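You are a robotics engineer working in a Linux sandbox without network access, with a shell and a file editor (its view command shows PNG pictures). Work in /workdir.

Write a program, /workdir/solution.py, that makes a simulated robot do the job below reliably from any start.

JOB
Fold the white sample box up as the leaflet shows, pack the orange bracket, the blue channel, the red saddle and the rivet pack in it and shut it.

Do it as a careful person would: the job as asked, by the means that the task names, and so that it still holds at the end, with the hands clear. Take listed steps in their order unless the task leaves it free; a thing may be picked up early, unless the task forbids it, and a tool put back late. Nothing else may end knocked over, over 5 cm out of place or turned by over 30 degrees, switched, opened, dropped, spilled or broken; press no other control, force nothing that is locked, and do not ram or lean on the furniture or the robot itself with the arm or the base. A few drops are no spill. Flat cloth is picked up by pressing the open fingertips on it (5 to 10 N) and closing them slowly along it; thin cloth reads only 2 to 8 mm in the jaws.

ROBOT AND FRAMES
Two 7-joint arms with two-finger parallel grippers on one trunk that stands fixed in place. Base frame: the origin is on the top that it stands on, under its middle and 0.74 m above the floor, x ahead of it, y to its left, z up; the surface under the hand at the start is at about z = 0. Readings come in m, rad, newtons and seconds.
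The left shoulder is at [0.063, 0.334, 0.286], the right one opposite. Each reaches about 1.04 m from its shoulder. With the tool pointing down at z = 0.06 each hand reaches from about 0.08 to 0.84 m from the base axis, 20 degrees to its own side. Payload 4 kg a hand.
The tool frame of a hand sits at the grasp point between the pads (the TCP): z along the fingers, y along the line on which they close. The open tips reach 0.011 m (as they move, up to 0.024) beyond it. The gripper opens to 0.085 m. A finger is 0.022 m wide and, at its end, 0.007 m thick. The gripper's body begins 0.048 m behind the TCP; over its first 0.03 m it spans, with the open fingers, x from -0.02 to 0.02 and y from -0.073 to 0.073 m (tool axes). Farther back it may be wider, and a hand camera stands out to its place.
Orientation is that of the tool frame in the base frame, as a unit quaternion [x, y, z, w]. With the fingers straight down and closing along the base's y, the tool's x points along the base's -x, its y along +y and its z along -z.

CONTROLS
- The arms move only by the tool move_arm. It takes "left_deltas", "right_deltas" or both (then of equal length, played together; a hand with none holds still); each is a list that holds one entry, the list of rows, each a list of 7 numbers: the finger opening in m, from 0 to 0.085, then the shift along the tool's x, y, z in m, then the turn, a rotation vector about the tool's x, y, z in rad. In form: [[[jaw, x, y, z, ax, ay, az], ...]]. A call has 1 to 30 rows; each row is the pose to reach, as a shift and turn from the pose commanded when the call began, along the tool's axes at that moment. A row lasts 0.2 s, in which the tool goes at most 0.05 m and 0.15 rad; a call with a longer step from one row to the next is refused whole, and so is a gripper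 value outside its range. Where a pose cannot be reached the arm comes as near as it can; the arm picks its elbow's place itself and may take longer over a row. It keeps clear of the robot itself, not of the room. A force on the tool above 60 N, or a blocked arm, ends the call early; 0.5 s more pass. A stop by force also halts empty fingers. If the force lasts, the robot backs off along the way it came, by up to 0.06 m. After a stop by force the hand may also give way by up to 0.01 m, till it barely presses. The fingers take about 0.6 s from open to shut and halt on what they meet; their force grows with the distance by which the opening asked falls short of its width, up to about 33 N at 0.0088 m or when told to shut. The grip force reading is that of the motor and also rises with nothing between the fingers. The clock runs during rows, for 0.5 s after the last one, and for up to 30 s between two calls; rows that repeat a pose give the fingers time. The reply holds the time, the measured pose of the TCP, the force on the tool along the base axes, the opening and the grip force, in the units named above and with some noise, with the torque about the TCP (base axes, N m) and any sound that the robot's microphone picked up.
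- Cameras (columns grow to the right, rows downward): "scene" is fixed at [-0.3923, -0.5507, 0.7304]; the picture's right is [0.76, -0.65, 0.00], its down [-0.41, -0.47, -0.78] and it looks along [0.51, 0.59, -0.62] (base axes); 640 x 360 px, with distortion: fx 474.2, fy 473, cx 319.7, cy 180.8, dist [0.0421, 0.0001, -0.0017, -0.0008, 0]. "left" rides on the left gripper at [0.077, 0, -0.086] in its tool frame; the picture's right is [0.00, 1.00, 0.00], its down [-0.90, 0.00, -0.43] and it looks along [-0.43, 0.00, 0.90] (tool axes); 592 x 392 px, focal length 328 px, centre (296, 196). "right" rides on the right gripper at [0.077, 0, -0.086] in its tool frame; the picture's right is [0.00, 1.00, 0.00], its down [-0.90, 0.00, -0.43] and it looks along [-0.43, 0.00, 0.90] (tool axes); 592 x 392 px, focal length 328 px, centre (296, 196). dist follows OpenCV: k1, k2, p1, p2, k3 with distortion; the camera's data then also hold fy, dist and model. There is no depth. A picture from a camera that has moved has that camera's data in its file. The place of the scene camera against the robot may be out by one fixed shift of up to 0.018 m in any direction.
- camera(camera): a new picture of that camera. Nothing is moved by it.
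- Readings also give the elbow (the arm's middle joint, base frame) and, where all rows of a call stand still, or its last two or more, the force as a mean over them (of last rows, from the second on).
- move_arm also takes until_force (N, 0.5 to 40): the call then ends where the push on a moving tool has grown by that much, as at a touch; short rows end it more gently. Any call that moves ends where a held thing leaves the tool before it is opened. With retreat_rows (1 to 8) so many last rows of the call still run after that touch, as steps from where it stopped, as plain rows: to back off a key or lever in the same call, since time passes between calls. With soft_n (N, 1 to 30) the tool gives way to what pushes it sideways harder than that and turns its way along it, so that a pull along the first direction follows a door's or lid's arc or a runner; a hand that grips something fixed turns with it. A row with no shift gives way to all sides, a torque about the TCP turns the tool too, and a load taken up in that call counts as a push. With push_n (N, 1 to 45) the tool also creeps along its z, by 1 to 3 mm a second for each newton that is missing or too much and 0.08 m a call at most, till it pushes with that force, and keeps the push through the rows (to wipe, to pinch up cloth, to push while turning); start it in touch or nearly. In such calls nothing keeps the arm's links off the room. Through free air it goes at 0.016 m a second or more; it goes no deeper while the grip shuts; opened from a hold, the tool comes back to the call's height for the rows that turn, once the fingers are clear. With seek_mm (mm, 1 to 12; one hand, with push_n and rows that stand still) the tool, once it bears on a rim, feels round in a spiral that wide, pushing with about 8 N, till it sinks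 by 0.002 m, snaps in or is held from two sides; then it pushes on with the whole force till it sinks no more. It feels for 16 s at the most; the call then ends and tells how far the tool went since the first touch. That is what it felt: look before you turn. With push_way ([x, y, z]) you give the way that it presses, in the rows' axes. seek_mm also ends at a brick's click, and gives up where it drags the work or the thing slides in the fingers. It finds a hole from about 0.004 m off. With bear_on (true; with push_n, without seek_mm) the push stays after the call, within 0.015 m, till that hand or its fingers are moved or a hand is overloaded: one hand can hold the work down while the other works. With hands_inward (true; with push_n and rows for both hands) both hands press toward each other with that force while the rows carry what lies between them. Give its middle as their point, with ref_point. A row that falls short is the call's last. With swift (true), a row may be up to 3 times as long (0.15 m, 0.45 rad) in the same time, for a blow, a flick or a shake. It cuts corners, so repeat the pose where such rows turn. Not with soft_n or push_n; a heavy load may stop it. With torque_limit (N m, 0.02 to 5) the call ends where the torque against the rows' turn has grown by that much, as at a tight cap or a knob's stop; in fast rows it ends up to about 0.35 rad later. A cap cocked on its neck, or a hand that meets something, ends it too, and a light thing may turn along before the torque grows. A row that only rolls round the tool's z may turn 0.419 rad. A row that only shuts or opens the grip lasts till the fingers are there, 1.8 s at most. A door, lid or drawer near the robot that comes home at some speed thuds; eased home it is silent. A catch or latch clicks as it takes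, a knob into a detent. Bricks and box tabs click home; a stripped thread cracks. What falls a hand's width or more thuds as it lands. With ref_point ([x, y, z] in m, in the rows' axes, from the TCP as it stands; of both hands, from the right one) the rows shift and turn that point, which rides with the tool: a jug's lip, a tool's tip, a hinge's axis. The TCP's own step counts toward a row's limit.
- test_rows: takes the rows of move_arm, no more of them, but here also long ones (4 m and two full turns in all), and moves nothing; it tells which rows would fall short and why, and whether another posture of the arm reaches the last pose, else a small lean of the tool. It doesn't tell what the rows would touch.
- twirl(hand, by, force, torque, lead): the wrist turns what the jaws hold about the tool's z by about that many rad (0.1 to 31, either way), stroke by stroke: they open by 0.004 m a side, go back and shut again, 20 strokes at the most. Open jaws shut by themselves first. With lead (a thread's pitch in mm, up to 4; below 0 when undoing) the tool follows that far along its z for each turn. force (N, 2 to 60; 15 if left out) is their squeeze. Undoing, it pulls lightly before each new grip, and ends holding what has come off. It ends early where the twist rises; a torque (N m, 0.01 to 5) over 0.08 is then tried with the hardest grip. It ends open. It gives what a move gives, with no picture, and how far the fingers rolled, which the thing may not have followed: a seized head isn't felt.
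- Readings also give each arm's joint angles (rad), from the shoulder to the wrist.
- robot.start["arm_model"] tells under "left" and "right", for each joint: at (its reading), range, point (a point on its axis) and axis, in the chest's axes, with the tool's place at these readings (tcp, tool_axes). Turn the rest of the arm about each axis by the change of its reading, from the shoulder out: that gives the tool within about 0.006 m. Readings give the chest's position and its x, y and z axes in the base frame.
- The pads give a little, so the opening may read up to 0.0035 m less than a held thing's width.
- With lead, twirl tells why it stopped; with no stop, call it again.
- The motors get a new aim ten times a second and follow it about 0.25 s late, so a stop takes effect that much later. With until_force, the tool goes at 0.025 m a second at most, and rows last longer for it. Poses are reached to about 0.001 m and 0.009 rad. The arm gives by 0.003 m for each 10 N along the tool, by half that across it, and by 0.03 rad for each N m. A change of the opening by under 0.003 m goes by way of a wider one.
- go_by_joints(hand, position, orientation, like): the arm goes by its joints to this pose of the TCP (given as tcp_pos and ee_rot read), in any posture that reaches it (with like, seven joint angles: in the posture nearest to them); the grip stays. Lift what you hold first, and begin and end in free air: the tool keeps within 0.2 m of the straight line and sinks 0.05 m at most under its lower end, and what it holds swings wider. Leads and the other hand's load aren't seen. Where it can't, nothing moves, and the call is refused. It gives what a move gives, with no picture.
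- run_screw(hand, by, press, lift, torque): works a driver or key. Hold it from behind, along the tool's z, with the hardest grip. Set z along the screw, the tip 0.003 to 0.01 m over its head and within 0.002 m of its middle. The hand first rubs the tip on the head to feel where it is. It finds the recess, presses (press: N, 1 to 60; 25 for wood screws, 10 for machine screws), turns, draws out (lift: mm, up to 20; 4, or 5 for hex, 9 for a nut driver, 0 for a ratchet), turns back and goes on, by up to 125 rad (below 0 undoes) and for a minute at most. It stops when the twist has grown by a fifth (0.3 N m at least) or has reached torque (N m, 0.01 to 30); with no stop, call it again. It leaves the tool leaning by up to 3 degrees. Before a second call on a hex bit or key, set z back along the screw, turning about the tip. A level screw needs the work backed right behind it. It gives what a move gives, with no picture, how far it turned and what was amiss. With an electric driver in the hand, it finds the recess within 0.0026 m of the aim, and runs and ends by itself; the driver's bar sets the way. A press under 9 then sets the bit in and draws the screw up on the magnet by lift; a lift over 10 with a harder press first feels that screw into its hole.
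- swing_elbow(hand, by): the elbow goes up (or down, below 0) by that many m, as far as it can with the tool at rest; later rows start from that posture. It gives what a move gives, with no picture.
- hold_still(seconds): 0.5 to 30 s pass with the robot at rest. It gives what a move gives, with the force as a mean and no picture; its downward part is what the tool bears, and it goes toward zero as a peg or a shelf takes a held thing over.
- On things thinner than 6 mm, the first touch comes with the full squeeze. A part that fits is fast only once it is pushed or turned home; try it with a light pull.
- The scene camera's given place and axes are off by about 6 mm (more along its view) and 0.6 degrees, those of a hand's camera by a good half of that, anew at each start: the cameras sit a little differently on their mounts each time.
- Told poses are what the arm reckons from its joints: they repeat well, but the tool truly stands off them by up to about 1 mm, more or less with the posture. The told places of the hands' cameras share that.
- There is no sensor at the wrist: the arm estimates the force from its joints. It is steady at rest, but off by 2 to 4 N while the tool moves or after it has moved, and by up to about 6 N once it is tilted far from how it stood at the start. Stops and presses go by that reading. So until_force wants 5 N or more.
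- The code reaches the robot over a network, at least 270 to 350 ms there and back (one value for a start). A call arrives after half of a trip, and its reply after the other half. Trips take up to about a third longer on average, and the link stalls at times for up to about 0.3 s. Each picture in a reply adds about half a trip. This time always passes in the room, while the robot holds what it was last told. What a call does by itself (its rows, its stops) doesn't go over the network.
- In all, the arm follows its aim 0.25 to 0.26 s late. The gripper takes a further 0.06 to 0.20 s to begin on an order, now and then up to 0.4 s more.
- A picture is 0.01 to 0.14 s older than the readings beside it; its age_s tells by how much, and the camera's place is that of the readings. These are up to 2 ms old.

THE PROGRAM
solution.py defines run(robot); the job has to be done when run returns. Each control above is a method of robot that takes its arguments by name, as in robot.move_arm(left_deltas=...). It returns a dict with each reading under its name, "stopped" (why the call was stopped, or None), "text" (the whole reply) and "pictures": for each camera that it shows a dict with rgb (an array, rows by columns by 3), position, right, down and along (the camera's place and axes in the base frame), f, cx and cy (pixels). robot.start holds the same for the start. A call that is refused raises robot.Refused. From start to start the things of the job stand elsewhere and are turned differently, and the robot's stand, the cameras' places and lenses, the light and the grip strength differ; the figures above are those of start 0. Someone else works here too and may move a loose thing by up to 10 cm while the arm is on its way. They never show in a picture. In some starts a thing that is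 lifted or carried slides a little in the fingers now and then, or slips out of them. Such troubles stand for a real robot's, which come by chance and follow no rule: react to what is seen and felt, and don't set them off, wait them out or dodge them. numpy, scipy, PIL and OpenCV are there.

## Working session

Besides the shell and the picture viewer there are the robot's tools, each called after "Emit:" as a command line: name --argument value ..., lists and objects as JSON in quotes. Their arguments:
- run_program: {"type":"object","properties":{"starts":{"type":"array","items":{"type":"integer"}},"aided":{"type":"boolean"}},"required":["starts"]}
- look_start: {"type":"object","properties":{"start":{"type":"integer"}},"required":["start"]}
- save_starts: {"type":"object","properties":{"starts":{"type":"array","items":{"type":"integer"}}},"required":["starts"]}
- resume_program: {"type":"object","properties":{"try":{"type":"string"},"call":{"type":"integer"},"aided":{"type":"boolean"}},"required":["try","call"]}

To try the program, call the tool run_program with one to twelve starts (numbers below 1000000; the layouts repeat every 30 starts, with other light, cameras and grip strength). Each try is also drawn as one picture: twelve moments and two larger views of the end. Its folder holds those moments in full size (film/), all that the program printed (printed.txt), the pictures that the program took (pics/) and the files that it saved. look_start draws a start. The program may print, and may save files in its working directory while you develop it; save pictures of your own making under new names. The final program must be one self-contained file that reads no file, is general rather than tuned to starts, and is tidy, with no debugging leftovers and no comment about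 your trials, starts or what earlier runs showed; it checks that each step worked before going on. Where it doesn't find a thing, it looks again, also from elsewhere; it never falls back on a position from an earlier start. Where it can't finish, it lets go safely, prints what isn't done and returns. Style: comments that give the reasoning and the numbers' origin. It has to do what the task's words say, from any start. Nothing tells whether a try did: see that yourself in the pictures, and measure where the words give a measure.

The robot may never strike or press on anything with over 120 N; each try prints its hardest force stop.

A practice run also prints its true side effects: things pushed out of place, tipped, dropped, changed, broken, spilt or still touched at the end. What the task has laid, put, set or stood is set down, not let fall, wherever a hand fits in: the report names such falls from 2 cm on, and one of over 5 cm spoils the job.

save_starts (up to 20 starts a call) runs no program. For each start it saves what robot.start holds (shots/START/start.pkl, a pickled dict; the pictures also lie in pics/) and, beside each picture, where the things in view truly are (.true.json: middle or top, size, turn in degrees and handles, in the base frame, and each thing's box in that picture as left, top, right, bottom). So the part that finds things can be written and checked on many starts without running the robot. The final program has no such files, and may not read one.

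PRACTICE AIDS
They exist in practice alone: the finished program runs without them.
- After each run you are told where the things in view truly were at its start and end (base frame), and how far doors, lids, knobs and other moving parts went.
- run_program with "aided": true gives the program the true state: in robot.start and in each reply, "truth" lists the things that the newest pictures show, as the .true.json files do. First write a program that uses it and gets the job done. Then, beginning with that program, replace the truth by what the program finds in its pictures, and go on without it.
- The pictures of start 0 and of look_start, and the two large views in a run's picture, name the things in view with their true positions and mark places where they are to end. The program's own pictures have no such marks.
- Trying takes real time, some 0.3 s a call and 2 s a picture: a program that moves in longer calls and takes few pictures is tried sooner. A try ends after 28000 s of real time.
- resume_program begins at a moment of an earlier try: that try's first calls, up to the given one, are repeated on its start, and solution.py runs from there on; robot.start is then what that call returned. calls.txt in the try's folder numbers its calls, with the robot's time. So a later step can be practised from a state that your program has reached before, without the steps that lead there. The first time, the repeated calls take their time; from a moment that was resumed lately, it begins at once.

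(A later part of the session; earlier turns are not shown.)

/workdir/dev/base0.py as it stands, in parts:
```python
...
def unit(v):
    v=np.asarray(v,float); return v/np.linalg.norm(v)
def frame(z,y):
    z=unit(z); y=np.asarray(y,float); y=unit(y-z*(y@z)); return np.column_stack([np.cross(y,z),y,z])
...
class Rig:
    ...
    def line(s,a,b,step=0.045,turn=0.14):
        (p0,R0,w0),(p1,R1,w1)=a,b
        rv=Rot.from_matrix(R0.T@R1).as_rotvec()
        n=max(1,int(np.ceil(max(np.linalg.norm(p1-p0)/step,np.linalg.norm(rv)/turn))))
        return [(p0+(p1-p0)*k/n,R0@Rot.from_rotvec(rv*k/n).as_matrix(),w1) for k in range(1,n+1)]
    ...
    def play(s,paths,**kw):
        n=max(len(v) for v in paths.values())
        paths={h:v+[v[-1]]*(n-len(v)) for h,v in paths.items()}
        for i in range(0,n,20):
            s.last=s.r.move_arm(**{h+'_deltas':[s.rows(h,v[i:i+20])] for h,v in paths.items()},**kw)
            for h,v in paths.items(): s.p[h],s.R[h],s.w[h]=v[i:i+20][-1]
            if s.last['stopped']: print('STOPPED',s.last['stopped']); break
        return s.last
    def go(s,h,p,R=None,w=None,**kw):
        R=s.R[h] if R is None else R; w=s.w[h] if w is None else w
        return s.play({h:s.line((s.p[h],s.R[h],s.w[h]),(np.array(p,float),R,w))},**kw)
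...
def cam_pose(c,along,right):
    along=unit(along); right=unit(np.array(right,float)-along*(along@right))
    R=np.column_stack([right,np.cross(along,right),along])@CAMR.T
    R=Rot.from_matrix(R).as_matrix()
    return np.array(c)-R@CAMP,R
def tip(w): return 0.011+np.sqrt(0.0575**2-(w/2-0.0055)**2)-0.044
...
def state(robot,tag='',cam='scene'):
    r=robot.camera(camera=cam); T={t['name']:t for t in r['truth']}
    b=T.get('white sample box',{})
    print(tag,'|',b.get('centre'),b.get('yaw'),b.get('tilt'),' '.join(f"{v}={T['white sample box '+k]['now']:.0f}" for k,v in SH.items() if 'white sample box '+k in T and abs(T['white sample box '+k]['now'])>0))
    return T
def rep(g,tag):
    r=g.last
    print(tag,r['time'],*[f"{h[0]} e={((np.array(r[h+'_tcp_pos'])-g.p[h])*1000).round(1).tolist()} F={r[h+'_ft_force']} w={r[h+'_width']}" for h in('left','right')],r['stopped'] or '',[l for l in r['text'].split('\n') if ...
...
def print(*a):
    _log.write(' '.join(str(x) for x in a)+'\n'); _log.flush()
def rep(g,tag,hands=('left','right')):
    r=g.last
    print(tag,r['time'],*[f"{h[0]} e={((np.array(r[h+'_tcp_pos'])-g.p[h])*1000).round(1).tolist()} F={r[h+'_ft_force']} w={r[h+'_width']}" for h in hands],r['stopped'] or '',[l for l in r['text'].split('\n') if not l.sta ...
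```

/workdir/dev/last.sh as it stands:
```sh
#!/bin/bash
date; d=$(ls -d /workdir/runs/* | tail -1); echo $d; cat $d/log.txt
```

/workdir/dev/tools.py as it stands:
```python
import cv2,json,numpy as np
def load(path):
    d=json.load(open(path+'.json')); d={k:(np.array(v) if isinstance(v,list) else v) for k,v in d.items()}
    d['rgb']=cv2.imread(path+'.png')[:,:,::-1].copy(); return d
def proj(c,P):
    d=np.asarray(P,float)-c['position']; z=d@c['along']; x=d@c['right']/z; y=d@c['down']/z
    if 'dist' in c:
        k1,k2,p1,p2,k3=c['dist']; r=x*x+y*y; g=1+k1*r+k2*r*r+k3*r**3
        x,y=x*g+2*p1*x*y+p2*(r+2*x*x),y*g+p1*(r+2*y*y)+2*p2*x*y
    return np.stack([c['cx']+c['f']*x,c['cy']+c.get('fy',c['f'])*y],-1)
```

```bash
/workdir/dev/last.sh
```

```text
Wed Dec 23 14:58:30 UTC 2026
/workdir/runs/012_start3
hold 9.0 l e=[-0.2, -0.2, 0.4] F=[-0.3, 0.4, -0.6] w=0.0 r e=[-0.6, 0.0, 5.8] F=[1.1, -3.6, 16.6] w=0.0  
arc 15.2 l e=[-0.7, 5.4, -1.6] F=[1.6, 9.5, -2.1] w=0.0  
pushed | [0.255, -0.021, 0.002] 83.0 0 RS=21
free | [0.255, -0.021, 0.002] 83.0 0 RS=5
arc 23.6 l e=[-0.3, 2.3, -0.9] F=[1.7, 5.2, -2.0] w=0.0  
pushed | [0.255, -0.021, 0.002] 83.0 0 RS=38
free | [0.255, -0.021, 0.002] 83.0 0 RS=15
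arc 32.8 l e=[-0.4, 2.5, -0.0] F=[0.7, 5.1, 1.3] w=0.0  
pushed | [0.255, -0.021, 0.002] 83.0 0 RS=62 BW=0
free | [0.255, -0.021, 0.002] 83.0 0 RS=30 BW=0
push 90 0 42.5 l e=[0.3, 0.7, 0.5] F=[-0.3, 3.9, 2.2] w=0.0  
pushed | [0.255, -0.021, 0.002] 83.0 0 RS=90 BW=0
free | [0.255, -0.021, 0.002] 83.0 0 LS=0 RS=46 BW=0
push 90 0 51.9 l e=[0.2, 0.8, 0.4] F=[-0.1, 3.2, 2.1] w=0.0  
pushed | [0.255, -0.021, 0.002] 83.0 0 LS=0 RS=90 LB=0 BW=0
free | [0.255, -0.021, 0.002] 83.0 0 LS=0 RS=49 LB=0 BW=0
push 90 10 60.8 l e=[0.3, 0.1, 0.6] F=[1.0, 2.9, 1.1] w=0.0  
pushed | [0.255, -0.021, 0.002] 83.0 0 LS=0 RS=91 LB=0 BW=0
free | [0.255, -0.021, 0.002] 83.0 0 LS=0 RS=53 LB=0 BW=0
free 20s | [0.255, -0.02, 0.002] 83.0 0 LS=0 RS=53 LB=0 BW=0
push 110 0 102.6 l e=[0.3, 0.6, 0.4] F=[1.5, 3.8, 0.9] w=0.0  
pushed | [0.255, -0.02, 0.002] 83.0 0 LS=0 RS=111 LB=0 BW=0
free | [0.255, -0.02, 0.002] 83.0 0 LS=0 RS=60 LB=0 BW=0
push 130 0 113.1 l e=[0.2, 0.5, 0.5] F=[0.7, 2.4, 1.9] w=0.0  
pushed | [0.255, -0.02, 0.002] 83.0 0 LS=0 RS=132 LB=0 BW=0
free | [0.255, -0.02, 0.002] 83.0 0 LS=0 RS=70 LB=0 BW=0
push 130 10 123.6 l e=[0.2, 0.2, 0.1] F=[1.1, 3.0, 2.0] w=0.0  
pushed | [0.255, -0.02, 0.002] 83.0 0 LS=0 RS=133 LB=0 BW=0
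free | [0.255, -0.02, 0.002] 83.0 0 LS=0 RS=79 LB=0 BW=0
free 20s | [0.255, -0.02, 0.002] 83.0 0 LS=0 RS=79 LB=0 BW=0
push 150 0 166.6 l e=[0.4, 2.9, 4.1] F=[0.7, 9.9, 12.0] w=0.0  
pushed | [0.255, -0.02, 0.001] 83.0 0 LS=0 RS=143 RF=-18 LB=0 RB=-18 BW=0
free | [0.255, -0.02, 0.002] 83.0 0 LS=0 RS=83 RF=-7 LB=0 RB=-7 BW=0
push 165 0 178.1 l e=[1.0, 3.9, 8.0] F=[0.1, 10.5, 22.0] w=0.0  
pushed | [0.255, -0.02, 0.001] 83.0 0 LS=0 RS=152 RF=-46 LB=0 RB=-46 BW=0
free | [0.255, -0.02, 0.002] 83.0 0 LS=0 RS=88 RF=-33 LB=0 RB=-33 BW=0
free 20s | [0.255, -0.02, 0.002] 83.0 0 LS=0 RS=88 RF=-33 LB=0 RB=-33 BW=0
```

```bash
cd /workdir
cat dev/base0.py > solution.py; cat >> solution.py <<'E'
def run(robot):
    g=Rig(robot)
    def az(a,t=(0,0)):
        z=unit([-t[0],-t[1],-1]); x=np.array([np.cos(np.radians(a)),np.sin(np.radians(a)),0]); return frame(z,np.cross(z,x))
    def snap(h,tag):
        r=robot.camera(camera=h); print(tag,g.last['left_tcp_pos'],g.last['left_ee_rot'],g.last['left_joint angles'])
    g.go('left',[0.5,0.2,0.2],w=0)
    p,R=cam_pose([0.5,-0.15,0.29],[0,1,0],[-1,0,0])
    g.go('right',[0.5,-0.2,0.25],az(180)); g.go('right',[0.5,-0.2,0.25],az(270)); g.go('right',p,R); rep(g,'view')
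    snap('right','a')
    g.go('left',[0.5,0.2,0.2],az(270)); snap('right','b')
    g.go('left',[0.5,0.02,0.24],az(270)); snap('right','c')
    g.go('left',[0.5,0.02,0.24],az(270),0.045); snap('right','d')
    g.go('left',[0.5,0.3,0.25],az(270))
    g.go('right',[0.5,-0.1,0.25],az(270))
    for a in (180,90,0): g.go('right',[0.4,0,0.2],az(a))
    p,R=cam_pose([0.12,-0.25,0.16],[-0.3,1,-0.2],[-1,0,0])
    h='right'
    g.go(h,[0.18,0.087,0.1],az(22),0.07)
    z=0.003+tip(0.07)
    g.go(h,[0.18,0.087,z+0.005]); rep(g,'above',[h])
    g.go(h,[0.18,0.087,z-0.0015]); rep(g,'press',[h]); state(robot,'')
    def drag(p,a,n=10):
        g.play({h:g.line((g.p[h],g.R[h],0.07),(np.array(p),az(a),0.07),0.008,0.05)}); rep(g,f'drag {p} {a}',[h]); state(robot,'')
    drag([0.22,0.087,z-0.0015],22)
    drag([0.22,0.087,z-0.004],22)
    drag([0.26,0.087,z-0.004],22)
    drag([0.26,0.087,z-0.001],22)
    drag([0.28,0.1,z-0.001],-20)
    drag([0.28,0.03,z-0.001],-40)
    drag([0.26,0.03,z-0.001],0)
    drag([0.2,0.03,z-0.001],0)
    g.go(h,[0.25,0.03,0.15]); state(robot,'',h)
E
```

```text
(no output)
```

Emit:
run_program --starts '[12]' --aided true

```text
start 12: the program ran to its end; ended at 63 s after 38 calls; force stops 0; side effects: none; picture: runs/013_start12/film.png
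truly, at the start (base frame, m): white sample box middle [0.161, 0.087, 0.002], turned 112.0 degrees; orange bracket middle [0.193, -0.174, 0.014], turned -133.0 degrees; white sample box inside top [0.159, 0.087, 0.003], turned 112.0 degrees; blue channel middle [0.102, -0.129, 0.012], turned -164.0 degrees; red saddle middle [0.208, 0.344, 0.012], turned -96.0 degrees; rivet pack middle [0.028, -0.234, 0.012], turned -53.0 degrees; white sample box inner wall middle [0.276, 0.134, 0.002], turned to 0.0 degrees (shut 90.0, open 0.0); white sample box left front ear middle [0.278, 0.01, 0.002], turned to 0.0 degrees (shut 90.0, open 0.0); white sample box wall top middle [0.255, 0.125, 0.002], turned to -0.0 degrees (shut 90.0, open 0.0); white sample box right front ear middle [0.191, 0.225, 0.002], turned to 0.0 degrees (shut 90.0, open 0.0); white sample box front wall middle [0.234, 0.117, 0.002], turned to -0.0 degrees (shut 90.0, open 0.0); white sample box left side middle [0.204, -0.02, 0.002], turned to 0.0 degrees (shut 90.0, open 0.0)
truly, at the end (base frame, m): white sample box middle [0.161, 0.087, 0.002], turned 112.0 degrees; white sample box inside top [0.159, 0.087, 0.003], turned 112.0 degrees; blue channel middle [0.102, -0.129, 0.012], turned -164.0 degrees; red saddle middle [0.208, 0.344, 0.012], turned -96.0 degrees; rivet pack middle [0.028, -0.234, 0.012], turned -53.0 degrees; white sample box inner wall middle [0.276, 0.134, 0.002], turned to 0.0 degrees (shut 90.0, open 0.0); white sample box wall top middle [0.255, 0.125, 0.002], turned to -0.0 degrees (shut 90.0, open 0.0); white sample box front wall middle [0.234, 0.117, 0.002], turned to -0.0 degrees (shut 90.0, open 0.0); white sample box left front ear middle [0.278, 0.01, 0.002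], turned to 0.0 degrees (shut 90.0, open 0.0); white sample box left side middle [0.204, -0.02, 0.002], turned to 0.0 degrees (shut 90.0, open 0.0); white sample box right front ear middle [0.191, 0.225, 0.002], turned to 0.0 degrees (shut 90.0, open 0.0); white sample box right side middle [0.117, 0.195, 0.002], turned to 0.0 degrees (shut 90.0, open 0.0); white sample box back wall middle [0.087, 0.058, 0.002], turned to -0.0 degrees (shut 90.0, open 0.0); white sample box left back ear middle [0.132, -0.049, 0.002], turned to 0.0 degrees (shut 90.0, open 0.0); white sample box right back ear middle [0.045, 0.165, 0.002], turned to 0.0 degrees (shut 90.0, open 0.0); white sample box lid middle [0.019, 0.03, 0.002], turned to -0.0 degrees (shut 90.0, open 0.0)
truly, parts that move: white sample box inner wall turns from 90 (shut) to 0 (open) degrees: 0 at the start, 0 to 0 on the way, 0 at the end; white sample box left front ear turns from 90 (shut) to 0 (open) degrees: 0 at the start, 0 to 0 on the way, 0 at the end; white sample box wall top turns from 90 (shut) to 0 (open) degrees: -0 at the start, -0 to -0 on the way, -0 at the end; white sample box right front ear turns from 90 (shut) to 0 (open) degrees: 0 at the start, 0 to 0 on the way, 0 at the end; white sample box front wall turns from 90 (shut) to 0 (open) degrees: -0 at the start, -0 to -0 on the way, -0 at the end; white sample box left side turns from 90 (shut) to 0 (open) degrees: 0 at the start, 0 to 0 on the way, 0 at the end; white sample box right side turns from 90 (shut) to 0 (open) degrees: 0 at the start, 0 to 0 on the way, 0 at the end; white sample box left back ear turns from 90 (shut) to 0 (open) degrees: 0 at the start, 0 to 0 on the way, 0 at the end
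```

```bash
/workdir/dev/last.sh; ls /workdir/runs/013*/pics | grep png | head -8
```

```text
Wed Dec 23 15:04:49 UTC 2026
/workdir/runs/013_start12
view 8.4 l e=[-0.1, 0.0, -0.1] F=[0.8, 0.0, -1.5] w=0.0 r e=[49.1, -7.4, -0.3] F=[0.3, 0.8, 0.1] w=0.0853  
a [0.4999, 0.2, 0.1999] [-0.001, 1.0, 0.0, 0.003] [-0.298, 0.646, -0.962, 1.613, 0.567, 1.18, 2.351]
b [0.5006, 0.1998, 0.2] [-0.707, 0.707, 0.0, -0.001] [-0.075, 0.52, -0.548, 1.611, 0.295, 1.094, 1.021]
c [0.5092, 0.035, 0.239] [0.725, -0.688, 0.011, 0.023] [0.264, 0.646, -0.536, 1.26, 0.278, 1.297, 0.74]
d [0.5087, 0.0347, 0.2389] [0.724, -0.689, 0.013, 0.027] [0.257, 0.644, -0.541, 1.264, 0.271, 1.292, 0.747]
above 36.1 r e=[108.5, 100.6, 14.0] F=[-0.2, 0.7, -0.7] w=0.0705  
press 37.2 r e=[108.5, 100.7, 12.9] F=[0.9, -0.2, -0.5] w=0.0699  
 | [0.161, 0.087, 0.002] 112.0 0 
drag [0.22, 0.087, np.float64(0.017855850717012258)] 22 39.8 r e=[106.6, 88.6, 13.0] F=[-1.1, 0.8, -0.5] w=0.0705  
 | [0.161, 0.087, 0.002] 112.0 0 
drag [0.22, 0.087, np.float64(0.01535585071701226)] 22 41.4 r e=[106.5, 88.2, 13.0] F=[-0.3, 0.5, -0.1] w=0.0699  
 | [0.161, 0.087, 0.002] 112.0 0 
drag [0.26, 0.087, np.float64(0.01535585071701226)] 22 44.0 r e=[104.9, 75.3, 13.6] F=[-1.3, -0.1, -1.9] w=0.0705  
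 | [0.161, 0.087, 0.002] 112.0 0 
drag [0.26, 0.087, np.float64(0.01835585071701226)] 22 45.6 r e=[105.0, 75.5, 13.0] F=[-1.3, 0.5, -0.1] w=0.0705  
 | [0.161, 0.087, 0.002] 112.0 0 
drag [0.28, 0.1, np.float64(0.01835585071701226)] -20 50.1 r e=[107.3, 69.0, 14.5] F=[-1.0, 1.0, 0.4] w=0.0699  
 | [0.161, 0.087, 0.002] 112.0 0 
drag [0.28, 0.03, np.float64(0.01835585071701226)] -40 53.3 r e=[85.8, 72.1, 10.5] F=[-0.5, 1.2, -0.7] w=0.0705  
 | [0.161, 0.087, 0.002] 112.0 0 
drag [0.26, 0.03, np.float64(0.01835585071701226)] 0 57.5 r e=[86.5, 78.8, 9.9] F=[0.4, 0.7, -1.2] w=0.0705  
 | [0.161, 0.087, 0.002] 112.0 0 
drag [0.2, 0.03, np.float64(0.01835585071701226)] 0 60.4 r e=[89.8, 97.2, 9.6] F=[-0.2, 0.9, -0.2] w=0.0705  
 | [0.161, 0.087, 0.002] 112.0 0 
 | [0.161, 0.087, 0.002] 112.0 0 
000_left.png
000_right.png
000_scene.png
006_right.png
009_right.png
011_right.png
013_right.png
025_scene.png
```

```bash
cd /workdir && cat > /tmp/m.py <<'E'
import sys; sys.path.insert(0,'dev')
from tools import *
from scipy.spatial.transform import Rotation as Rot
d='runs/013_start12/pics/'
outs=[]
for n,p,q,ax in ((6,[0.4999, 0.2, 0.1999],[-0.001, 1.0, 0.0, 0.003],0),(9,[0.5006, 0.1998, 0.2],[-0.707, 0.707, 0.0, -0.001],1),(13,[0.5087, 0.0347, 0.2389],[0.724, -0.689, 0.013, 0.027],1)):
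    R=Rot.from_quat(q).as_matrix(); res=0.0005
    a=np.arange(-0.12,0.14,res); z=np.arange(-0.3,0.04,res)
    P=np.array(p)+a[None,:,None]*R[:,ax]+z[:,None,None]*R[:,2]
    c=load(d+f'{n:03d}_right'); m=(proj(c,P)-0.5).astype(np.float32)
    im=cv2.remap(c['rgb'],m[...,0],m[...,1],cv2.INTER_CUBIC)[:,:,::-1]
    im=(255*(im/255.)**0.5).astype(np.uint8).copy()
    for u in range(-120,140,20):
        for v in range(-300,40,20):
            x,y=int((u+120)*2),int((v+300)*2); cv2.circle(im,(x,y),1,(0,0,255),-1)
            if u==-120: cv2.putText(im,str(v),(3,y+4),0,0.4,(255,0,0),1)
        cv2.putText(im,str(u),(x-10,670),0,0.35,(255,0,0),1)
    outs.append(im)
cv2.imwrite('v/a.png',np.hstack(outs))
E
python3 /tmp/m.py
```

```text
(no output)
```

View /workdir/v/a.png

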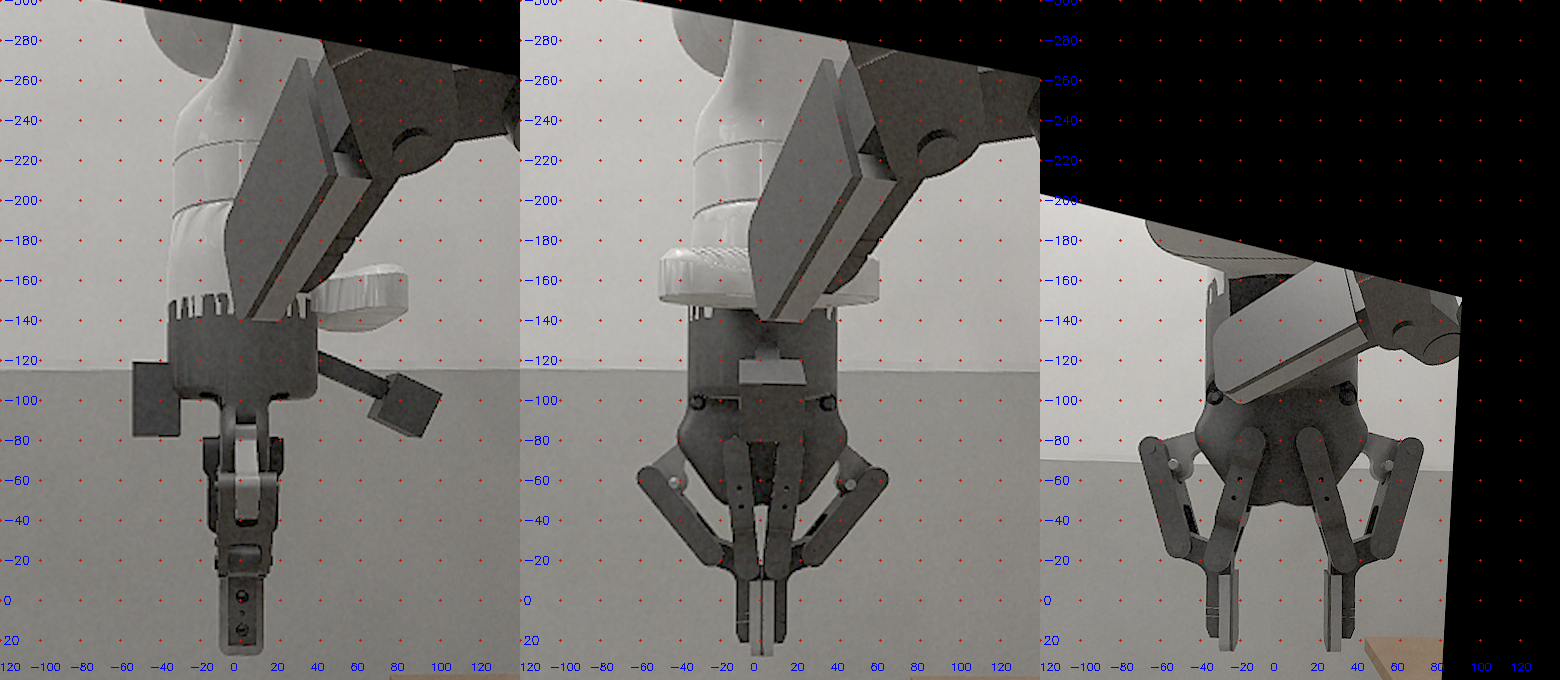

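```bash
cd /workdir && cat > /tmp/m.py <<'E'
import sys; sys.path.insert(0,'dev')
from tools import *
outs=[]
for s,ext in ((5,1),(26,1),(17,0),(20,0)):
    c=load(f'shots/{s}/pics/000_scene')
    res=0.0016 if ext else 0.0007
    a=np.arange(-200,200)*res; z=np.arange(620,-30,-1)*res
    P=a[None,:,None]*np.array([1,0,0])+z[:,None,None]*np.array([0,0,1])
    m=(proj(c,P)-0.5).astype(np.float32)
    im=cv2.remap(c['rgb'],m[...,0],m[...,1],cv2.INTER_CUBIC)[:,:,::-1]
    im=(255*(im/255.)**0.6).astype(np.uint8).copy()
    st=100 if ext else 25
    for u in range(-300,301,st):
        for v in range(0,1000,st):
            x,y=int(u/1000/res+200),int(620-v/1000/res); cv2.circle(im,(x,y),1,(0,0,255),-1)
            if u==0: cv2.putText(im,str(v),(3,y+4),0,0.4,(255,0,0),1)
        cv2.putText(im,str(u),(x-10,645),0,0.35,(255,0,0),1)
    outs.append(im)
cv2.imwrite('v/a.png',np.hstack(outs))
E
python3 /tmp/m.py
```

```text
(no output)
```

View /workdir/v/a.png

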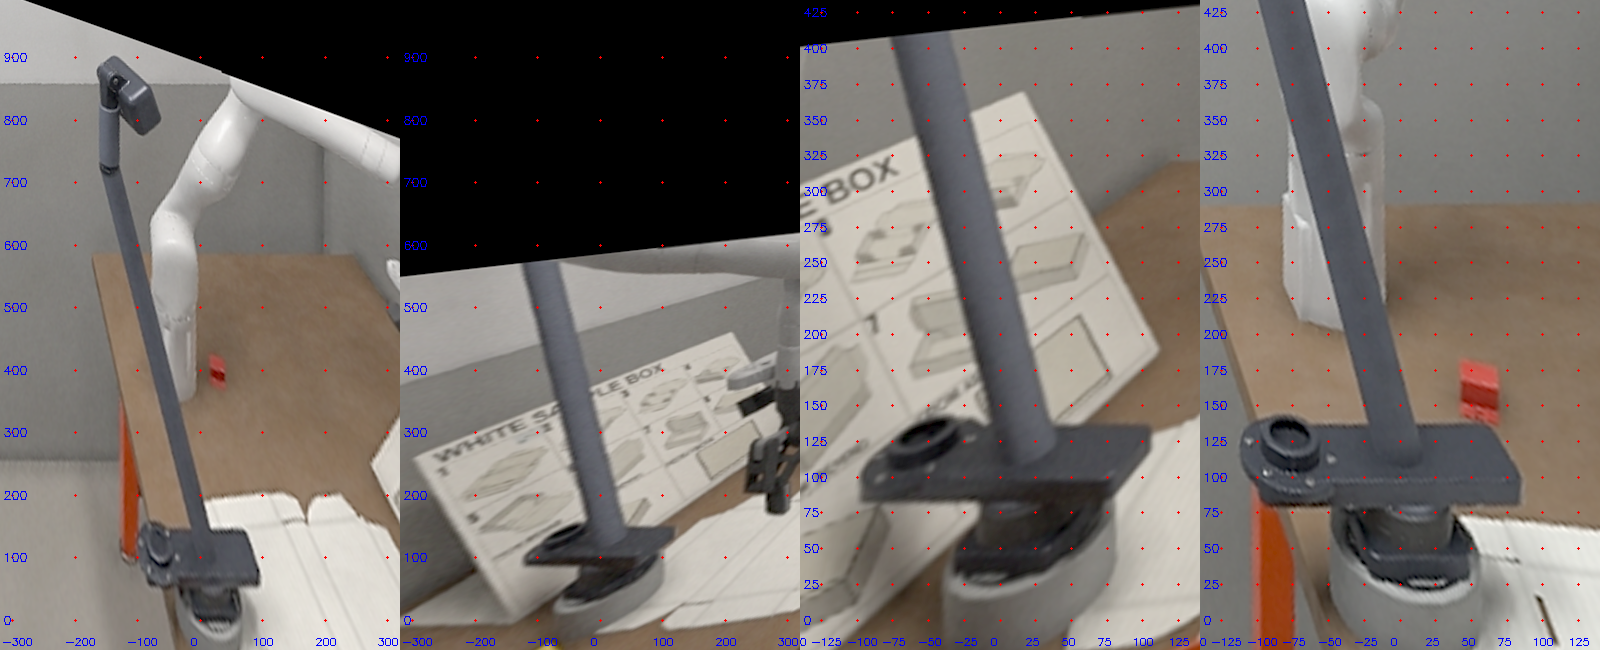

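```bash
mkdir -p /workdir/dev/src && cd /workdir
cat > dev/src/10_head.py <<'E'
"""Folds the white sample box as its leaflet shows, packs the four parts and shuts it."""
import itertools

import cv2
import numpy as np
from scipy.optimize import least_squares
from scipy.spatial.transform import Rotation

HANDS = ("left", "right")
UP = np.array([0.0, 0.0, 1.0])
MM = 0.001


class Trouble(Exception):
    """A step did not go as planned; the text says what is amiss."""


# ---------------------------------------------------------------- geometry

def unit(v):
    v = np.asarray(v, float)
    return v / np.linalg.norm(v, axis=-1, keepdims=True)


def sind(degrees):
    return np.sin(np.radians(degrees))


def cosd(degrees):
    return np.cos(np.radians(degrees))


def wrap(degrees, period=360):
    """The angle nearest to zero that is the same but for whole periods."""
    return (degrees + period / 2) % period - period / 2


def pose(place=(0, 0, 0), axes=np.eye(3)):
    out = np.eye(4)
    out[:3, :3], out[:3, 3] = axes, place
    return out


def turn(axis, degrees, about=(0, 0, 0)):
    """The rigid motion that turns about a line."""
    axes = Rotation.from_rotvec(unit(axis) * np.radians(degrees)).as_matrix()
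    return pose(about - axes @ np.asarray(about, float), axes)


def on_table(x, y, degrees):
    return pose((x, y, 0)) @ turn(UP, degrees)


def heading(frame):
    return np.degrees(np.arctan2(frame[1, 0], frame[0, 0]))


def apply(frame, points):
    return np.asarray(points, float) @ frame[:3, :3].T + frame[:3, 3]


def raised(frame, height):
    return pose(UP * height) @ frame


def between(a, b, step, step_rad):
    """Evenly spaced poses after a up to b, none farther apart than the given steps."""
    spin = Rotation.from_matrix(a[:3, :3].T @ b[:3, :3]).as_rotvec()
    shift = b[:3, 3] - a[:3, 3]
    n = int(max(np.linalg.norm(shift) / step, np.linalg.norm(spin) / step_rad)) + 1
    return [pose(a[:3, 3] + shift * k / n, a[:3, :3] @ Rotation.from_rotvec(spin * k / n).as_matrix())
            for k in range(1, n + 1)]


E
cat > dev/src/20_arm.py <<'E'
# ---------------------------------------------------------------- the robot's body

OPEN = 0.085


def tip_length(jaw):
    """How far the fingertips reach beyond the TCP.

    They ride on parallel links of 57.5 mm, which gives the stated 0.011 m open and 0.024 m shut.
    """
    return np.sqrt(0.0575 ** 2 - (jaw / 2 - 0.0055) ** 2) - 0.033


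def beads(a, b, radius, count):
    """A rod as a row of balls (x, y, z, radius)."""
    return np.column_stack([np.linspace(a, b, count), np.full(count, radius)])


# The hand above its fingertips, in the tool frame, and the camera mast between the arms, as
# balls; both are measured from side views.
HAND_BALLS = MM * np.vstack([
    [[0, 0, -20, 22], [0, 45, -55, 24], [0, -45, -55, 24], [0, 0, -70, 26],
     [82, 0, -97, 22], [-40, 0, -100, 22], [55, 22, -152, 30], [55, -22, -152, 30]],
    beads((0, 0, -125), (0, 0, -265), 39, 5)])
MAST_BALLS = MM * np.vstack([
    [[5, 0, 30, 50], [52, 14, 108, 24], [52, -14, 108, 24]],
    beads((5, 0, 118), (-140, 0, 720), 22, 16), [[-120, 0, 840, 80]]])


def gap(a, b):
    """The least distance between two sets of balls."""
    return (np.linalg.norm(a[:, None, :3] - b[:, :3], axis=2) - a[:, None, 3] - b[:, 3]).min()


class Arm:
    """The kinematics of one arm, from robot.start["arm_model"]."""

    def __init__(self, model, chest):
        self.at = np.array(model["at"])
        self.low, self.high = np.array(model["range"]).T
        self.points = np.array(model["point"]) + chest
        self.axes = unit(model["axis"])
        self.home = pose(np.array(model["tcp"]) + chest,
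                         Rotation.from_matrix(np.array(model["tool_axes"]).T).as_matrix())
        self.shoulder = np.array([*self.points[0, :2], self.points[1, 2]])
        self.upper = np.linalg.norm(self.points[3] - self.points[1])
        self.fore = np.linalg.norm(self.points[5] - self.points[3])
        self.hand = np.linalg.norm(self.home[:3, 3] - self.points[5])
        # The joints are z-y-z-y-z-y-z; the rolling ones count the other way on the right arm.
        side = -np.sign(self.axes[0, 2])
        self.signs = np.array([-side, 1, side, 1, side, 1, side])
        self.foot = beads((*self.shoulder[:2], 0.04), self.shoulder, 0.052, 6)

    def forward(self, q):
        """The tool's pose and each joint's point and axis."""
        frame, points, axes = np.eye(4), [], []
        for point, axis, change in zip(self.points, self.axes, np.degrees(q - self.at)):
            points.append(apply(frame, point))
            axes.append(frame[:3, :3] @ axis)
            frame = frame @ turn(axis, change, point)
        return frame @ self.home, np.array(points), np.array(axes)

    def posture(self, tool, swivel):
        """Joint angles for a pose, the elbow swung from straight up by swivel degrees; or None."""
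        line = tool[:3, 3] - self.hand * tool[:3, 2] - self.shoulder
        reach = np.linalg.norm(line)
        bend = (reach ** 2 - self.upper ** 2 - self.fore ** 2) / (2 * self.upper * self.fore)
        if abs(bend) > 0.99:
            return None
        bend = np.arccos(bend)
        hinge = apply(turn(line, swivel), unit(np.cross(UP, line)))
        rise = np.arctan2(self.fore * np.sin(bend), self.upper + self.fore * np.cos(bend))
        upper = apply(turn(hinge, -np.degrees(rise)), line / reach)
        shoulder = Rotation.from_matrix(np.column_stack([np.cross(hinge, upper), hinge, upper]))
        wrist = (shoulder * Rotation.from_rotvec([0, bend, 0])).inv() * Rotation.from_matrix(tool[:3, :3])
        q = np.r_[shoulder.as_euler("ZYZ"), bend, wrist.as_euler("ZYZ")] * self.signs
        # That is exact for links without side offsets; Newton steps take those in.
        for _ in range(3):
            now, points, axes = self.forward(q)
            miss = np.r_[tool[:3, 3] - now[:3, 3], Rotation.from_matrix(tool[:3, :3] @ now[:3, :3].T).as_rotvec()]
            slope = np.vstack([np.cross(axes, now[:3, 3] - points).T, axes.T])
            q = q + slope.T @ np.linalg.solve(slope @ slope.T + 1e-5 * np.eye(6), miss)
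        return q

    def leeway(self, q):
        """How far the joint nearest to one of its ends is from it, in rad.

        The elbow counts threefold: its angle is fixed by the pose, so it does not wander.
        """
        return (np.minimum(q - self.low, self.high - q) * [1, 1, 1, 3, 1, 1, 1]).min()

    def balls(self, q):
        tool, points, _ = self.forward(q)
        hand = np.column_stack([apply(tool, HAND_BALLS[:, :3]), HAND_BALLS[:, 3]])
        return np.vstack([hand, beads(points[5], points[3], 0.05, 6), beads(points[3], points[1], 0.055, 7)])


E
cat > dev/src/30_rig.py <<'E'
# ---------------------------------------------------------------- moving the hands

FAST, EASY, SLOW = 0.045, 0.012, 0.003      # m per row of 0.2 s


def other(hand):
    return HANDS[1 - HANDS.index(hand)]


class Rig:
    """Moves the hands through poses given in the base frame."""

    def __init__(self, robot):
        self.robot = robot
        self.now = robot.start
        chest = np.array(robot.start["chest position"])
        self.arms = {h: Arm(robot.start["arm_model"][h], chest) for h in HANDS}
        self.aim = {h: self.tool(h) for h in HANDS}
        self.jaw = {h: float(np.clip(self.width(h), 0, OPEN)) for h in HANDS}
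        self.room = np.array([[0.0, 0.0, -9.0, 0.0]])      # balls for what stands on the table
        self.clicks = 0

    def tool(self, hand):
        return pose(self.now[hand + "_tcp_pos"], Rotation.from_quat(self.now[hand + "_ee_rot"]).as_matrix())

    def joints(self, hand):
        return np.array(self.now[hand + "_joint angles"])

    def force(self, hand):
        return np.array(self.now[hand + "_ft_force"])

    def width(self, hand):
        return self.now[hand + "_width"]

    def wait(self, seconds):
        self.now = self.robot.hold_still(seconds=seconds)

    def play(self, paths, **options):
        """Runs rows of (pose, jaw), a list for each moving hand; tells whether a touch ended them."""
        count = max(len(path) for path in paths.values())
        paths = {h: path + path[-1:] * (count - len(path)) for h, path in paths.items()}
        first = 0
        while first < count:
            rows = {h: self.rows(h, path[first:first + 30]) for h, path in paths.items()}
            n = min(len(r) for r in rows.values())
            self.now = self.robot.move_arm(**{h + "_deltas": [r[:n]] for h, r in rows.items()}, **options)
            first += n
            for h, path in paths.items():
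                self.aim[h], self.jaw[h] = path[first - 1]
            short = "out of reach" in self.now["text"]
            if short or self.now["stopped"]:
                # The robot then counts its next rows from where the hand has got to.
                for h in paths:
                    self.aim[h] = self.tool(h)
                if short or "until_force" not in options:
                    raise Trouble(self.now["stopped"] or "a pose is out of reach")
                return True
        return False

    def rows(self, hand, path):
        """The first part of a path as rows, as far as a rotation vector tells its turn clearly."""
        rows = []
        for tool, jaw in path:
            step = np.linalg.inv(self.aim[hand]) @ tool
            spin = Rotation.from_matrix(step[:3, :3]).as_rotvec()
            if np.linalg.norm(spin) > 2.9:
                break
            rows.append([float(jaw), *step[:3, 3].tolist(), *spin.tolist()])
        return rows

    def path(self, hand, stroke):
        """Rows through a stroke: a list of (pose, jaw, m per row)."""
        rows, last, last_jaw = [], self.aim[hand], self.jaw[hand]
        for tool, jaw, pace in stroke:
            leg = between(last, tool, pace, min(0.14, pace * 15))
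            rows += zip(leg, np.linspace(last_jaw, jaw, len(leg) + 1)[1:])
            last, last_jaw = tool, jaw
        return rows

    def move(self, hand, stroke, **options):
        return self.play({hand: self.path(hand, stroke)}, **options)

    def grip(self, hand, jaw):
        self.play({hand: [(self.aim[hand], jaw)] * 3})

    def clearance(self, hand, q, other_q=None):
        """The room between this arm and the mast, the other arm and what stands around."""
        arm, second = self.arms[hand], self.arms[other(hand)]
        fixed = [MAST_BALLS, second.foot, self.room]
        if other_q is not None:
            fixed.append(second.balls(other_q))
        balls = arm.balls(q)
        return min(gap(balls, np.vstack(fixed)), gap(balls[:len(HAND_BALLS)], arm.foot))

    def plan(self, hand, tools, other_q=None):
        """The best elbow swing for a run of poses: (score, its postures). Above 0 is feasible."""
        arm, best = self.arms[hand], (-np.inf, None)
        for swivel in (0, -15, 15, -30, 30, -45, 45):
            qs = [arm.posture(tool, swivel) for tool in tools]
            if any(q is None for q in qs) or np.abs(np.diff(qs, axis=0)).max(initial=0) > 3:
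                continue
            # 0.4 rad from the joints' ends and 40 mm of room are ample.
            score = min(1, *(arm.leeway(q) / 0.4 for q in qs), *(self.clearance(hand, q, other_q) / 0.04 for q in qs))
            if score - abs(swivel) / 500 > best[0]:
                best = (score - abs(swivel) / 500, qs)
            if score == 1:
                break
        return best

    def jump(self, hand, tool, like):
        """Goes by the joints to a pose in free air; that also makes the aim exactly known."""
        try:
            self.now = self.robot.go_by_joints(hand=hand, position=tool[:3, 3].tolist(), like=like.tolist(),
                                               orientation=Rotation.from_matrix(tool[:3, :3]).as_quat().tolist())
        except self.robot.Refused as why:
            raise Trouble(f"the {hand} arm finds no way: {why}") from None
        self.aim[hand] = self.tool(hand) if self.now["stopped"] else tool
        if self.now["stopped"]:
            raise Trouble(self.now["stopped"])


E
cat > dev/dbg.py <<'E'
# ---- dev only
import json,pickle,time as _time
_log=open('log.txt','w')
def print(*a):
    _log.write(' '.join(str(np.round(x,4).tolist()) if isinstance(x,np.ndarray) else (f'{x:.4g}' if isinstance(x,float) else str(x)) for x in a)+'\n'); _log.flush()
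SH={'left side':'LS','right side':'RS','left front ear':'LF','right front ear':'RF','left back ear':'LB','right back ear':'RB','front wall':'FW','wall top':'WT','inner wall':'IW','back wall':'BW','lid':'LID','lid flap':'FL','left lid wing':'LW','right lid wing':'RW'}
TRUTH={}
class Spy:
    def __init__(s,r): s.r=r; s.start=r.start; s.Refused=r.Refused; s.n=0; s.pics=[]
    def __getattr__(s,name):
        def f(**kw):
            s.n+=1
            r=getattr(s.r,name)(**kw)
            if name=='camera':
                s.pics.append((s.n,kw['camera'],r['pictures'][kw['camera']],r.get('truth'),getattr(s,'last',None)))
                for t in r.get('truth') or []: TRUTH[t['name']]=t
            elif name!='test_rows':
                s.last={k:v for k,v in r.items() if k not in('pictures','text','truth')}
                ex=[l for l in r['text'].split('\n') if not l.startswith(('left_','right_','chest','time','stops so far')) and 'joints allow' not in l]
                if ex: print(f'   [{s.n} {name}]',' / '.join(ex)[:400])
            return r
        return f
def state(robot,tag='',cams=('scene',)):
    T={}
    for cam in cams:
        r=robot.camera(camera=cam); T.update({t['name']:t for t in r['truth']})
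    b=T.get('white sample box',{})
    print(f'#{robot.n}',tag,'|',b.get('centre'),b.get('yaw'),b.get('tilt'),' '.join(f"{v}={T['white sample box '+k]['now']:.0f}" for k,v in SH.items() if 'white sample box '+k in T and abs(T['white sample box '+k]['now'])>0.9))
    return T
def rep(g,tag,hands=HANDS):
    print('  ',tag,*[f"{h[0]} e={((g.tool(h)-g.aim[h])[:3,3]*1000).round(1).tolist()} F={g.force(h).tolist()} w={g.width(h)}" for h in hands])
def run(robot):
    robot=Spy(robot)
    if 'arm_model' not in robot.start: robot.start['arm_model']=ARM_MODEL
    for t in robot.start.get('truth') or []: TRUTH[t['name']]=t
    try: test(robot)
    except Exception:
        import traceback; print(traceback.format_exc()[-900:])
    finally: pickle.dump(robot.pics,open('pics.pkl','wb'))
E
python3 - <<'E'
import pickle
d=pickle.load(open('/workdir/shots/0/start.pkl','rb'))
open('/workdir/dev/dbg.py','a').write('ARM_MODEL='+repr(d['arm_model'])+'\n')
E
cat > dev/build.sh <<'E'
#!/bin/bash
cd /workdir; cat dev/src/*.py > dev/lib.py
if [ -n "$1" ]; then cat dev/lib.py dev/dbg.py "$@" > solution.py; else cp dev/lib.py solution.py; fi
python3 -m py_compile solution.py
E
chmod +x dev/build.sh
cat > dev/t.py <<'E'
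def hand_at(tip,cam,lean=(0,0),jaw=0):
    z=-unit([lean[0],lean[1],1]); y=unit(np.cross(z,[cosd(cam),sind(cam),0]))
    return pose(np.array(tip)-z*tip_length(jaw),np.column_stack([np.cross(y,z),y,z]))
def test(robot):
    g=Rig(robot); h='right'; w=0.07
    g.move('left',[(hand_at([0.45,0.4,0.25],180),0,FAST)])
    T=hand_at([0.18,0.087,0.1],22,jaw=w)
    sc,qs=g.plan(h,[T],g.joints('left')); print(sc,qs[0],g.now['time'])
    g.jump(h,T,qs[0]); print(g.joints(h),g.now['time']); rep(g,'jump')
    g.move(h,[(hand_at([0.18,0.087,0.008],22,jaw=w),w,FAST)])
    def drag(x,y,z,a):
        g.move(h,[(hand_at([x,y,0.003-z/1000],a,jaw=w),w,0.006)]); rep(g,f'drag {x} {y} {z} {a}',[h]); state(robot,'')
    drag(0.18,0.087,1.5,22)
    drag(0.22,0.087,1.5,22)
    drag(0.22,0.087,4,22)
    drag(0.26,0.087,4,22)
    drag(0.26,0.087,1,22)
    drag(0.28,0.1,1,-20)
    drag(0.28,0.03,1,-40)
    drag(0.26,0.03,1,0)
    drag(0.2,0.03,1,0)
    print(g.joints(h))
    drag(0.2,0.03,-50,0)
E
dev/build.sh dev/t.py && cat > /tmp/a.py <<'E'
import sys,pickle; sys.path.insert(0,'/workdir/dev')
from lib import *
class R: pass
r=R(); r.start=pickle.load(open('/workdir/shots/12/start.pkl','rb'))
g=Rig(r)
import time
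for h in HANDS:
    for sw in (-30,0,30):
        t=time.time(); q=g.arms[h].posture(g.tool(h),sw); print(q.round(2),g.joints(h),np.abs(g.arms[h].forward(q)[0]-g.tool(h)).max(),time.time()-t)
E
python3 /tmp/a.py
```

```text
[-0.15  0.27 -0.36  1.51  0.1   1.38 -3.36] [-0.614  0.44  -1.117  1.499  0.396  1.447  2.628] 0.0007196043872180383 0.0017580986022949219
[-0.22  0.28 -0.46  1.51  0.12  1.38  2.9 ] [-0.614  0.44  -1.117  1.499  0.396  1.447  2.628] 3.398645589871435e-08 0.0010595321655273438
[ 0.45  0.25  0.42  1.54 -0.1   1.38  3.13] [-0.614  0.44  -1.117  1.499  0.396  1.447  2.628] 0.00043944194642430345 0.0009753704071044922
[ 1.06  0.87  1.64  1.58 -0.87  1.61 -2.58] [-0.311  0.545 -0.899  1.532  0.436  1.276  2.496] 0.00020773732155532224 0.0010223388671875
[ 0.7   0.43  0.66  1.57 -0.28  1.23 -3.13] [-0.311  0.545 -0.899  1.532  0.436  1.276  2.496] 1.0662880405934026e-06 0.0009932518005371094
[ 0.15  0.4  -0.15  1.55  0.06  1.2  -3.45] [-0.311  0.545 -0.899  1.532  0.436  1.276  2.496] 0.00045381176649603617 0.0014214515686035156
```

```bash
cd /workdir && sed -i 's/^        return q$/        return wrap(q, 2 * np.pi)/; s/def wrap(degrees, period=360)/def wrap(angle, period=360)/; s/return (degrees + period \/ 2)/return (angle + period \/ 2)/' dev/src/20_arm.py dev/src/10_head.py && dev/build.sh dev/t.py
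```

```text
(no output)
```

Emit:
run_program --starts '[12]' --aided true

```text
start 12: the program ran to its end; ended at 41 s after 23 calls; force stops 0; side effects: none; picture: runs/014_start12/film.png
truly, at the start (base frame, m): white sample box middle [0.161, 0.087, 0.002], turned 112.0 degrees; orange bracket middle [0.193, -0.174, 0.014], turned -133.0 degrees; white sample box inside top [0.159, 0.087, 0.003], turned 112.0 degrees; blue channel middle [0.102, -0.129, 0.012], turned -164.0 degrees; red saddle middle [0.208, 0.344, 0.012], turned -96.0 degrees; rivet pack middle [0.028, -0.234, 0.012], turned -53.0 degrees; white sample box inner wall middle [0.276, 0.134, 0.002], turned to 0.0 degrees (shut 90.0, open 0.0); white sample box left front ear middle [0.278, 0.01, 0.002], turned to 0.0 degrees (shut 90.0, open 0.0); white sample box wall top middle [0.255, 0.125, 0.002], turned to -0.0 degrees (shut 90.0, open 0.0); white sample box right front ear middle [0.191, 0.225, 0.002], turned to 0.0 degrees (shut 90.0, open 0.0); white sample box front wall middle [0.234, 0.117, 0.002], turned to -0.0 degrees (shut 90.0, open 0.0); white sample box left side middle [0.204, -0.02, 0.002], turned to 0.0 degrees (shut 90.0, open 0.0)
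truly, at the end (base frame, m): white sample box middle [0.189, 0.07, 0.002], turned 99.0 degrees; orange bracket middle [0.193, -0.174, 0.014], turned -133.0 degrees; white sample box inside top [0.187, 0.07, 0.003], turned 99.0 degrees; blue channel middle [0.102, -0.129, 0.012], turned -164.0 degrees; red saddle middle [0.208, 0.344, 0.012], turned -96.0 degrees; rivet pack middle [0.028, -0.234, 0.012], turned -53.0 degrees; white sample box left side middle [0.207, -0.045, 0.002], turned to 0.1 degrees (shut 90.0, open 0.0); white sample box front wall middle [0.267, 0.082, 0.002], turned to 0.0 degrees (shut 90.0, open 0.0); white sample box back wall middle [0.111, 0.057, 0.002], turned to 0.0 degrees (shut 90.0, open 0.0); white sample box wall top middle [0.289, 0.086, 0.002], turned to 0.0 degrees (shut 90.0, open 0.0); white sample box left front ear middle [0.286, -0.032, 0.002], turned to 0.0 degrees (shut 90.0, open 0.0); white sample box left back ear middle [0.13, -0.057, 0.002], turned to 0.1 degrees (shut 90.0, open 0.0); white sample box inner wall middle [0.311, 0.089, 0.002], turned to -0.0 degrees (shut 90.0, open 0.0); white sample box right side middle [0.17, 0.185, 0.002], turned to 0.1 degrees (shut 90.0, open 0.0); white sample box lid middle [0.038, 0.046, 0.002], turned to 0.0 degrees (shut 90.0, open 0.0); white sample box left lid wing middle [0.053, -0.059, 0.002], turned to 0.1 degrees (shut 90.0, open 0.0)
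truly, parts that move: white sample box inner wall turns from 90 (shut) to 0 (open) degrees: 0 at the start, 0 to 0 on the way, -0 at the end; white sample box left front ear turns from 90 (shut) to 0 (open) degrees: 0 at the start, 0 to 0 on the way, 0 at the end; white sample box wall top turns from 90 (shut) to 0 (open) degrees: -0 at the start, -0 to -0 on the way, 0 at the end; white sample box right front ear turns from 90 (shut) to 0 (open) degrees: 0 at the start, 0 to 0 on the way, 0 at the end; white sample box front wall turns from 90 (shut) to 0 (open) degrees: -0 at the start, -0 to 0.1 on the way, 0 at the end; white sample box left side turns from 90 (shut) to 0 (open) degrees: 0 at the start, 0 to 0.2 on the way, 0.1 at the end; white sample box back wall turns from 90 (shut) to 0 (open) degrees: -0 at the start, -0 to -0 on the way, 0 at the end; white sample box right side turns from 90 (shut) to 0 (open) degrees: 0 at the start, 0 to 0.1 on the way, 0.1 at the end
```

```bash
/workdir/dev/last.sh
```

```text
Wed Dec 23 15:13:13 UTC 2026
/workdir/runs/014_start12
1 [1.839, 0.6407, 0.8324, 1.8533, -0.592, 0.9151, -0.3438] 2.1
[1.806, 0.625, 0.775, 1.85, -0.546, 0.895, -0.384] 11.4
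   jump l e=[0.4, -0.2, 0.2] F=[-0.1, 0.8, -1.2] w=0.0 r e=[0.3, -0.3, -0.2] F=[0.1, -0.3, 0.0] w=0.0853
   drag 0.18 0.087 1.5 22 r e=[-0.3, 0.4, 1.3] F=[-1.3, 0.1, 2.1] w=0.0705
#5  | [0.161, 0.087, 0.002] 112 0 
   drag 0.22 0.087 1.5 22 r e=[-0.1, -0.3, 1.3] F=[-2.6, -0.4, 1.9] w=0.0705
#7  | [0.18, 0.09, 0.002] 111 0 
   drag 0.22 0.087 4 22 r e=[-0.2, -0.1, 3.4] F=[-3.1, -1.3, 9.7] w=0.0712
#9  | [0.18, 0.09, 0.002] 111 0 
   drag 0.26 0.087 4 22 r e=[-1.0, 0.8, 3.5] F=[-4.5, -0.3, 8.8] w=0.0707
#11  | [0.212, 0.094, 0.002] 109 0 
   drag 0.26 0.087 1 22 r e=[0.2, -0.3, 0.7] F=[-1.4, -0.3, 2.0] w=0.0705
#13  | [0.213, 0.094, 0.002] 109 0 
   drag 0.28 0.1 1 -20 r e=[-0.5, 0.1, 0.9] F=[-1.5, -0.9, 2.4] w=0.0705
#15  | [0.216, 0.098, 0.002] 107 0 
   drag 0.28 0.03 1 -40 r e=[-0.2, -0.5, 0.9] F=[-1.1, 2.2, 2.4] w=0.0705
#17  | [0.224, 0.072, 0.002] 98 0 
   drag 0.26 0.03 1 0 r e=[0.9, -0.9, 1.0] F=[0.8, 0.6, 3.0] w=0.0705
#19  | [0.219, 0.069, 0.002] 100 0 
   drag 0.2 0.03 1 0 r e=[0.2, 0.4, 0.8] F=[2.0, 0.4, 2.5] w=0.0705
#21  | [0.189, 0.07, 0.002] 99 0 
[1.672, 0.757, 0.688, 2.08, -0.862, 0.613, -0.374]
   drag 0.2 0.03 -50 0 r e=[0.1, -0.5, 0.6] F=[-0.6, 0.7, -1.2] w=0.0705
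#23  | [0.189, 0.07, 0.002] 99 0 
```

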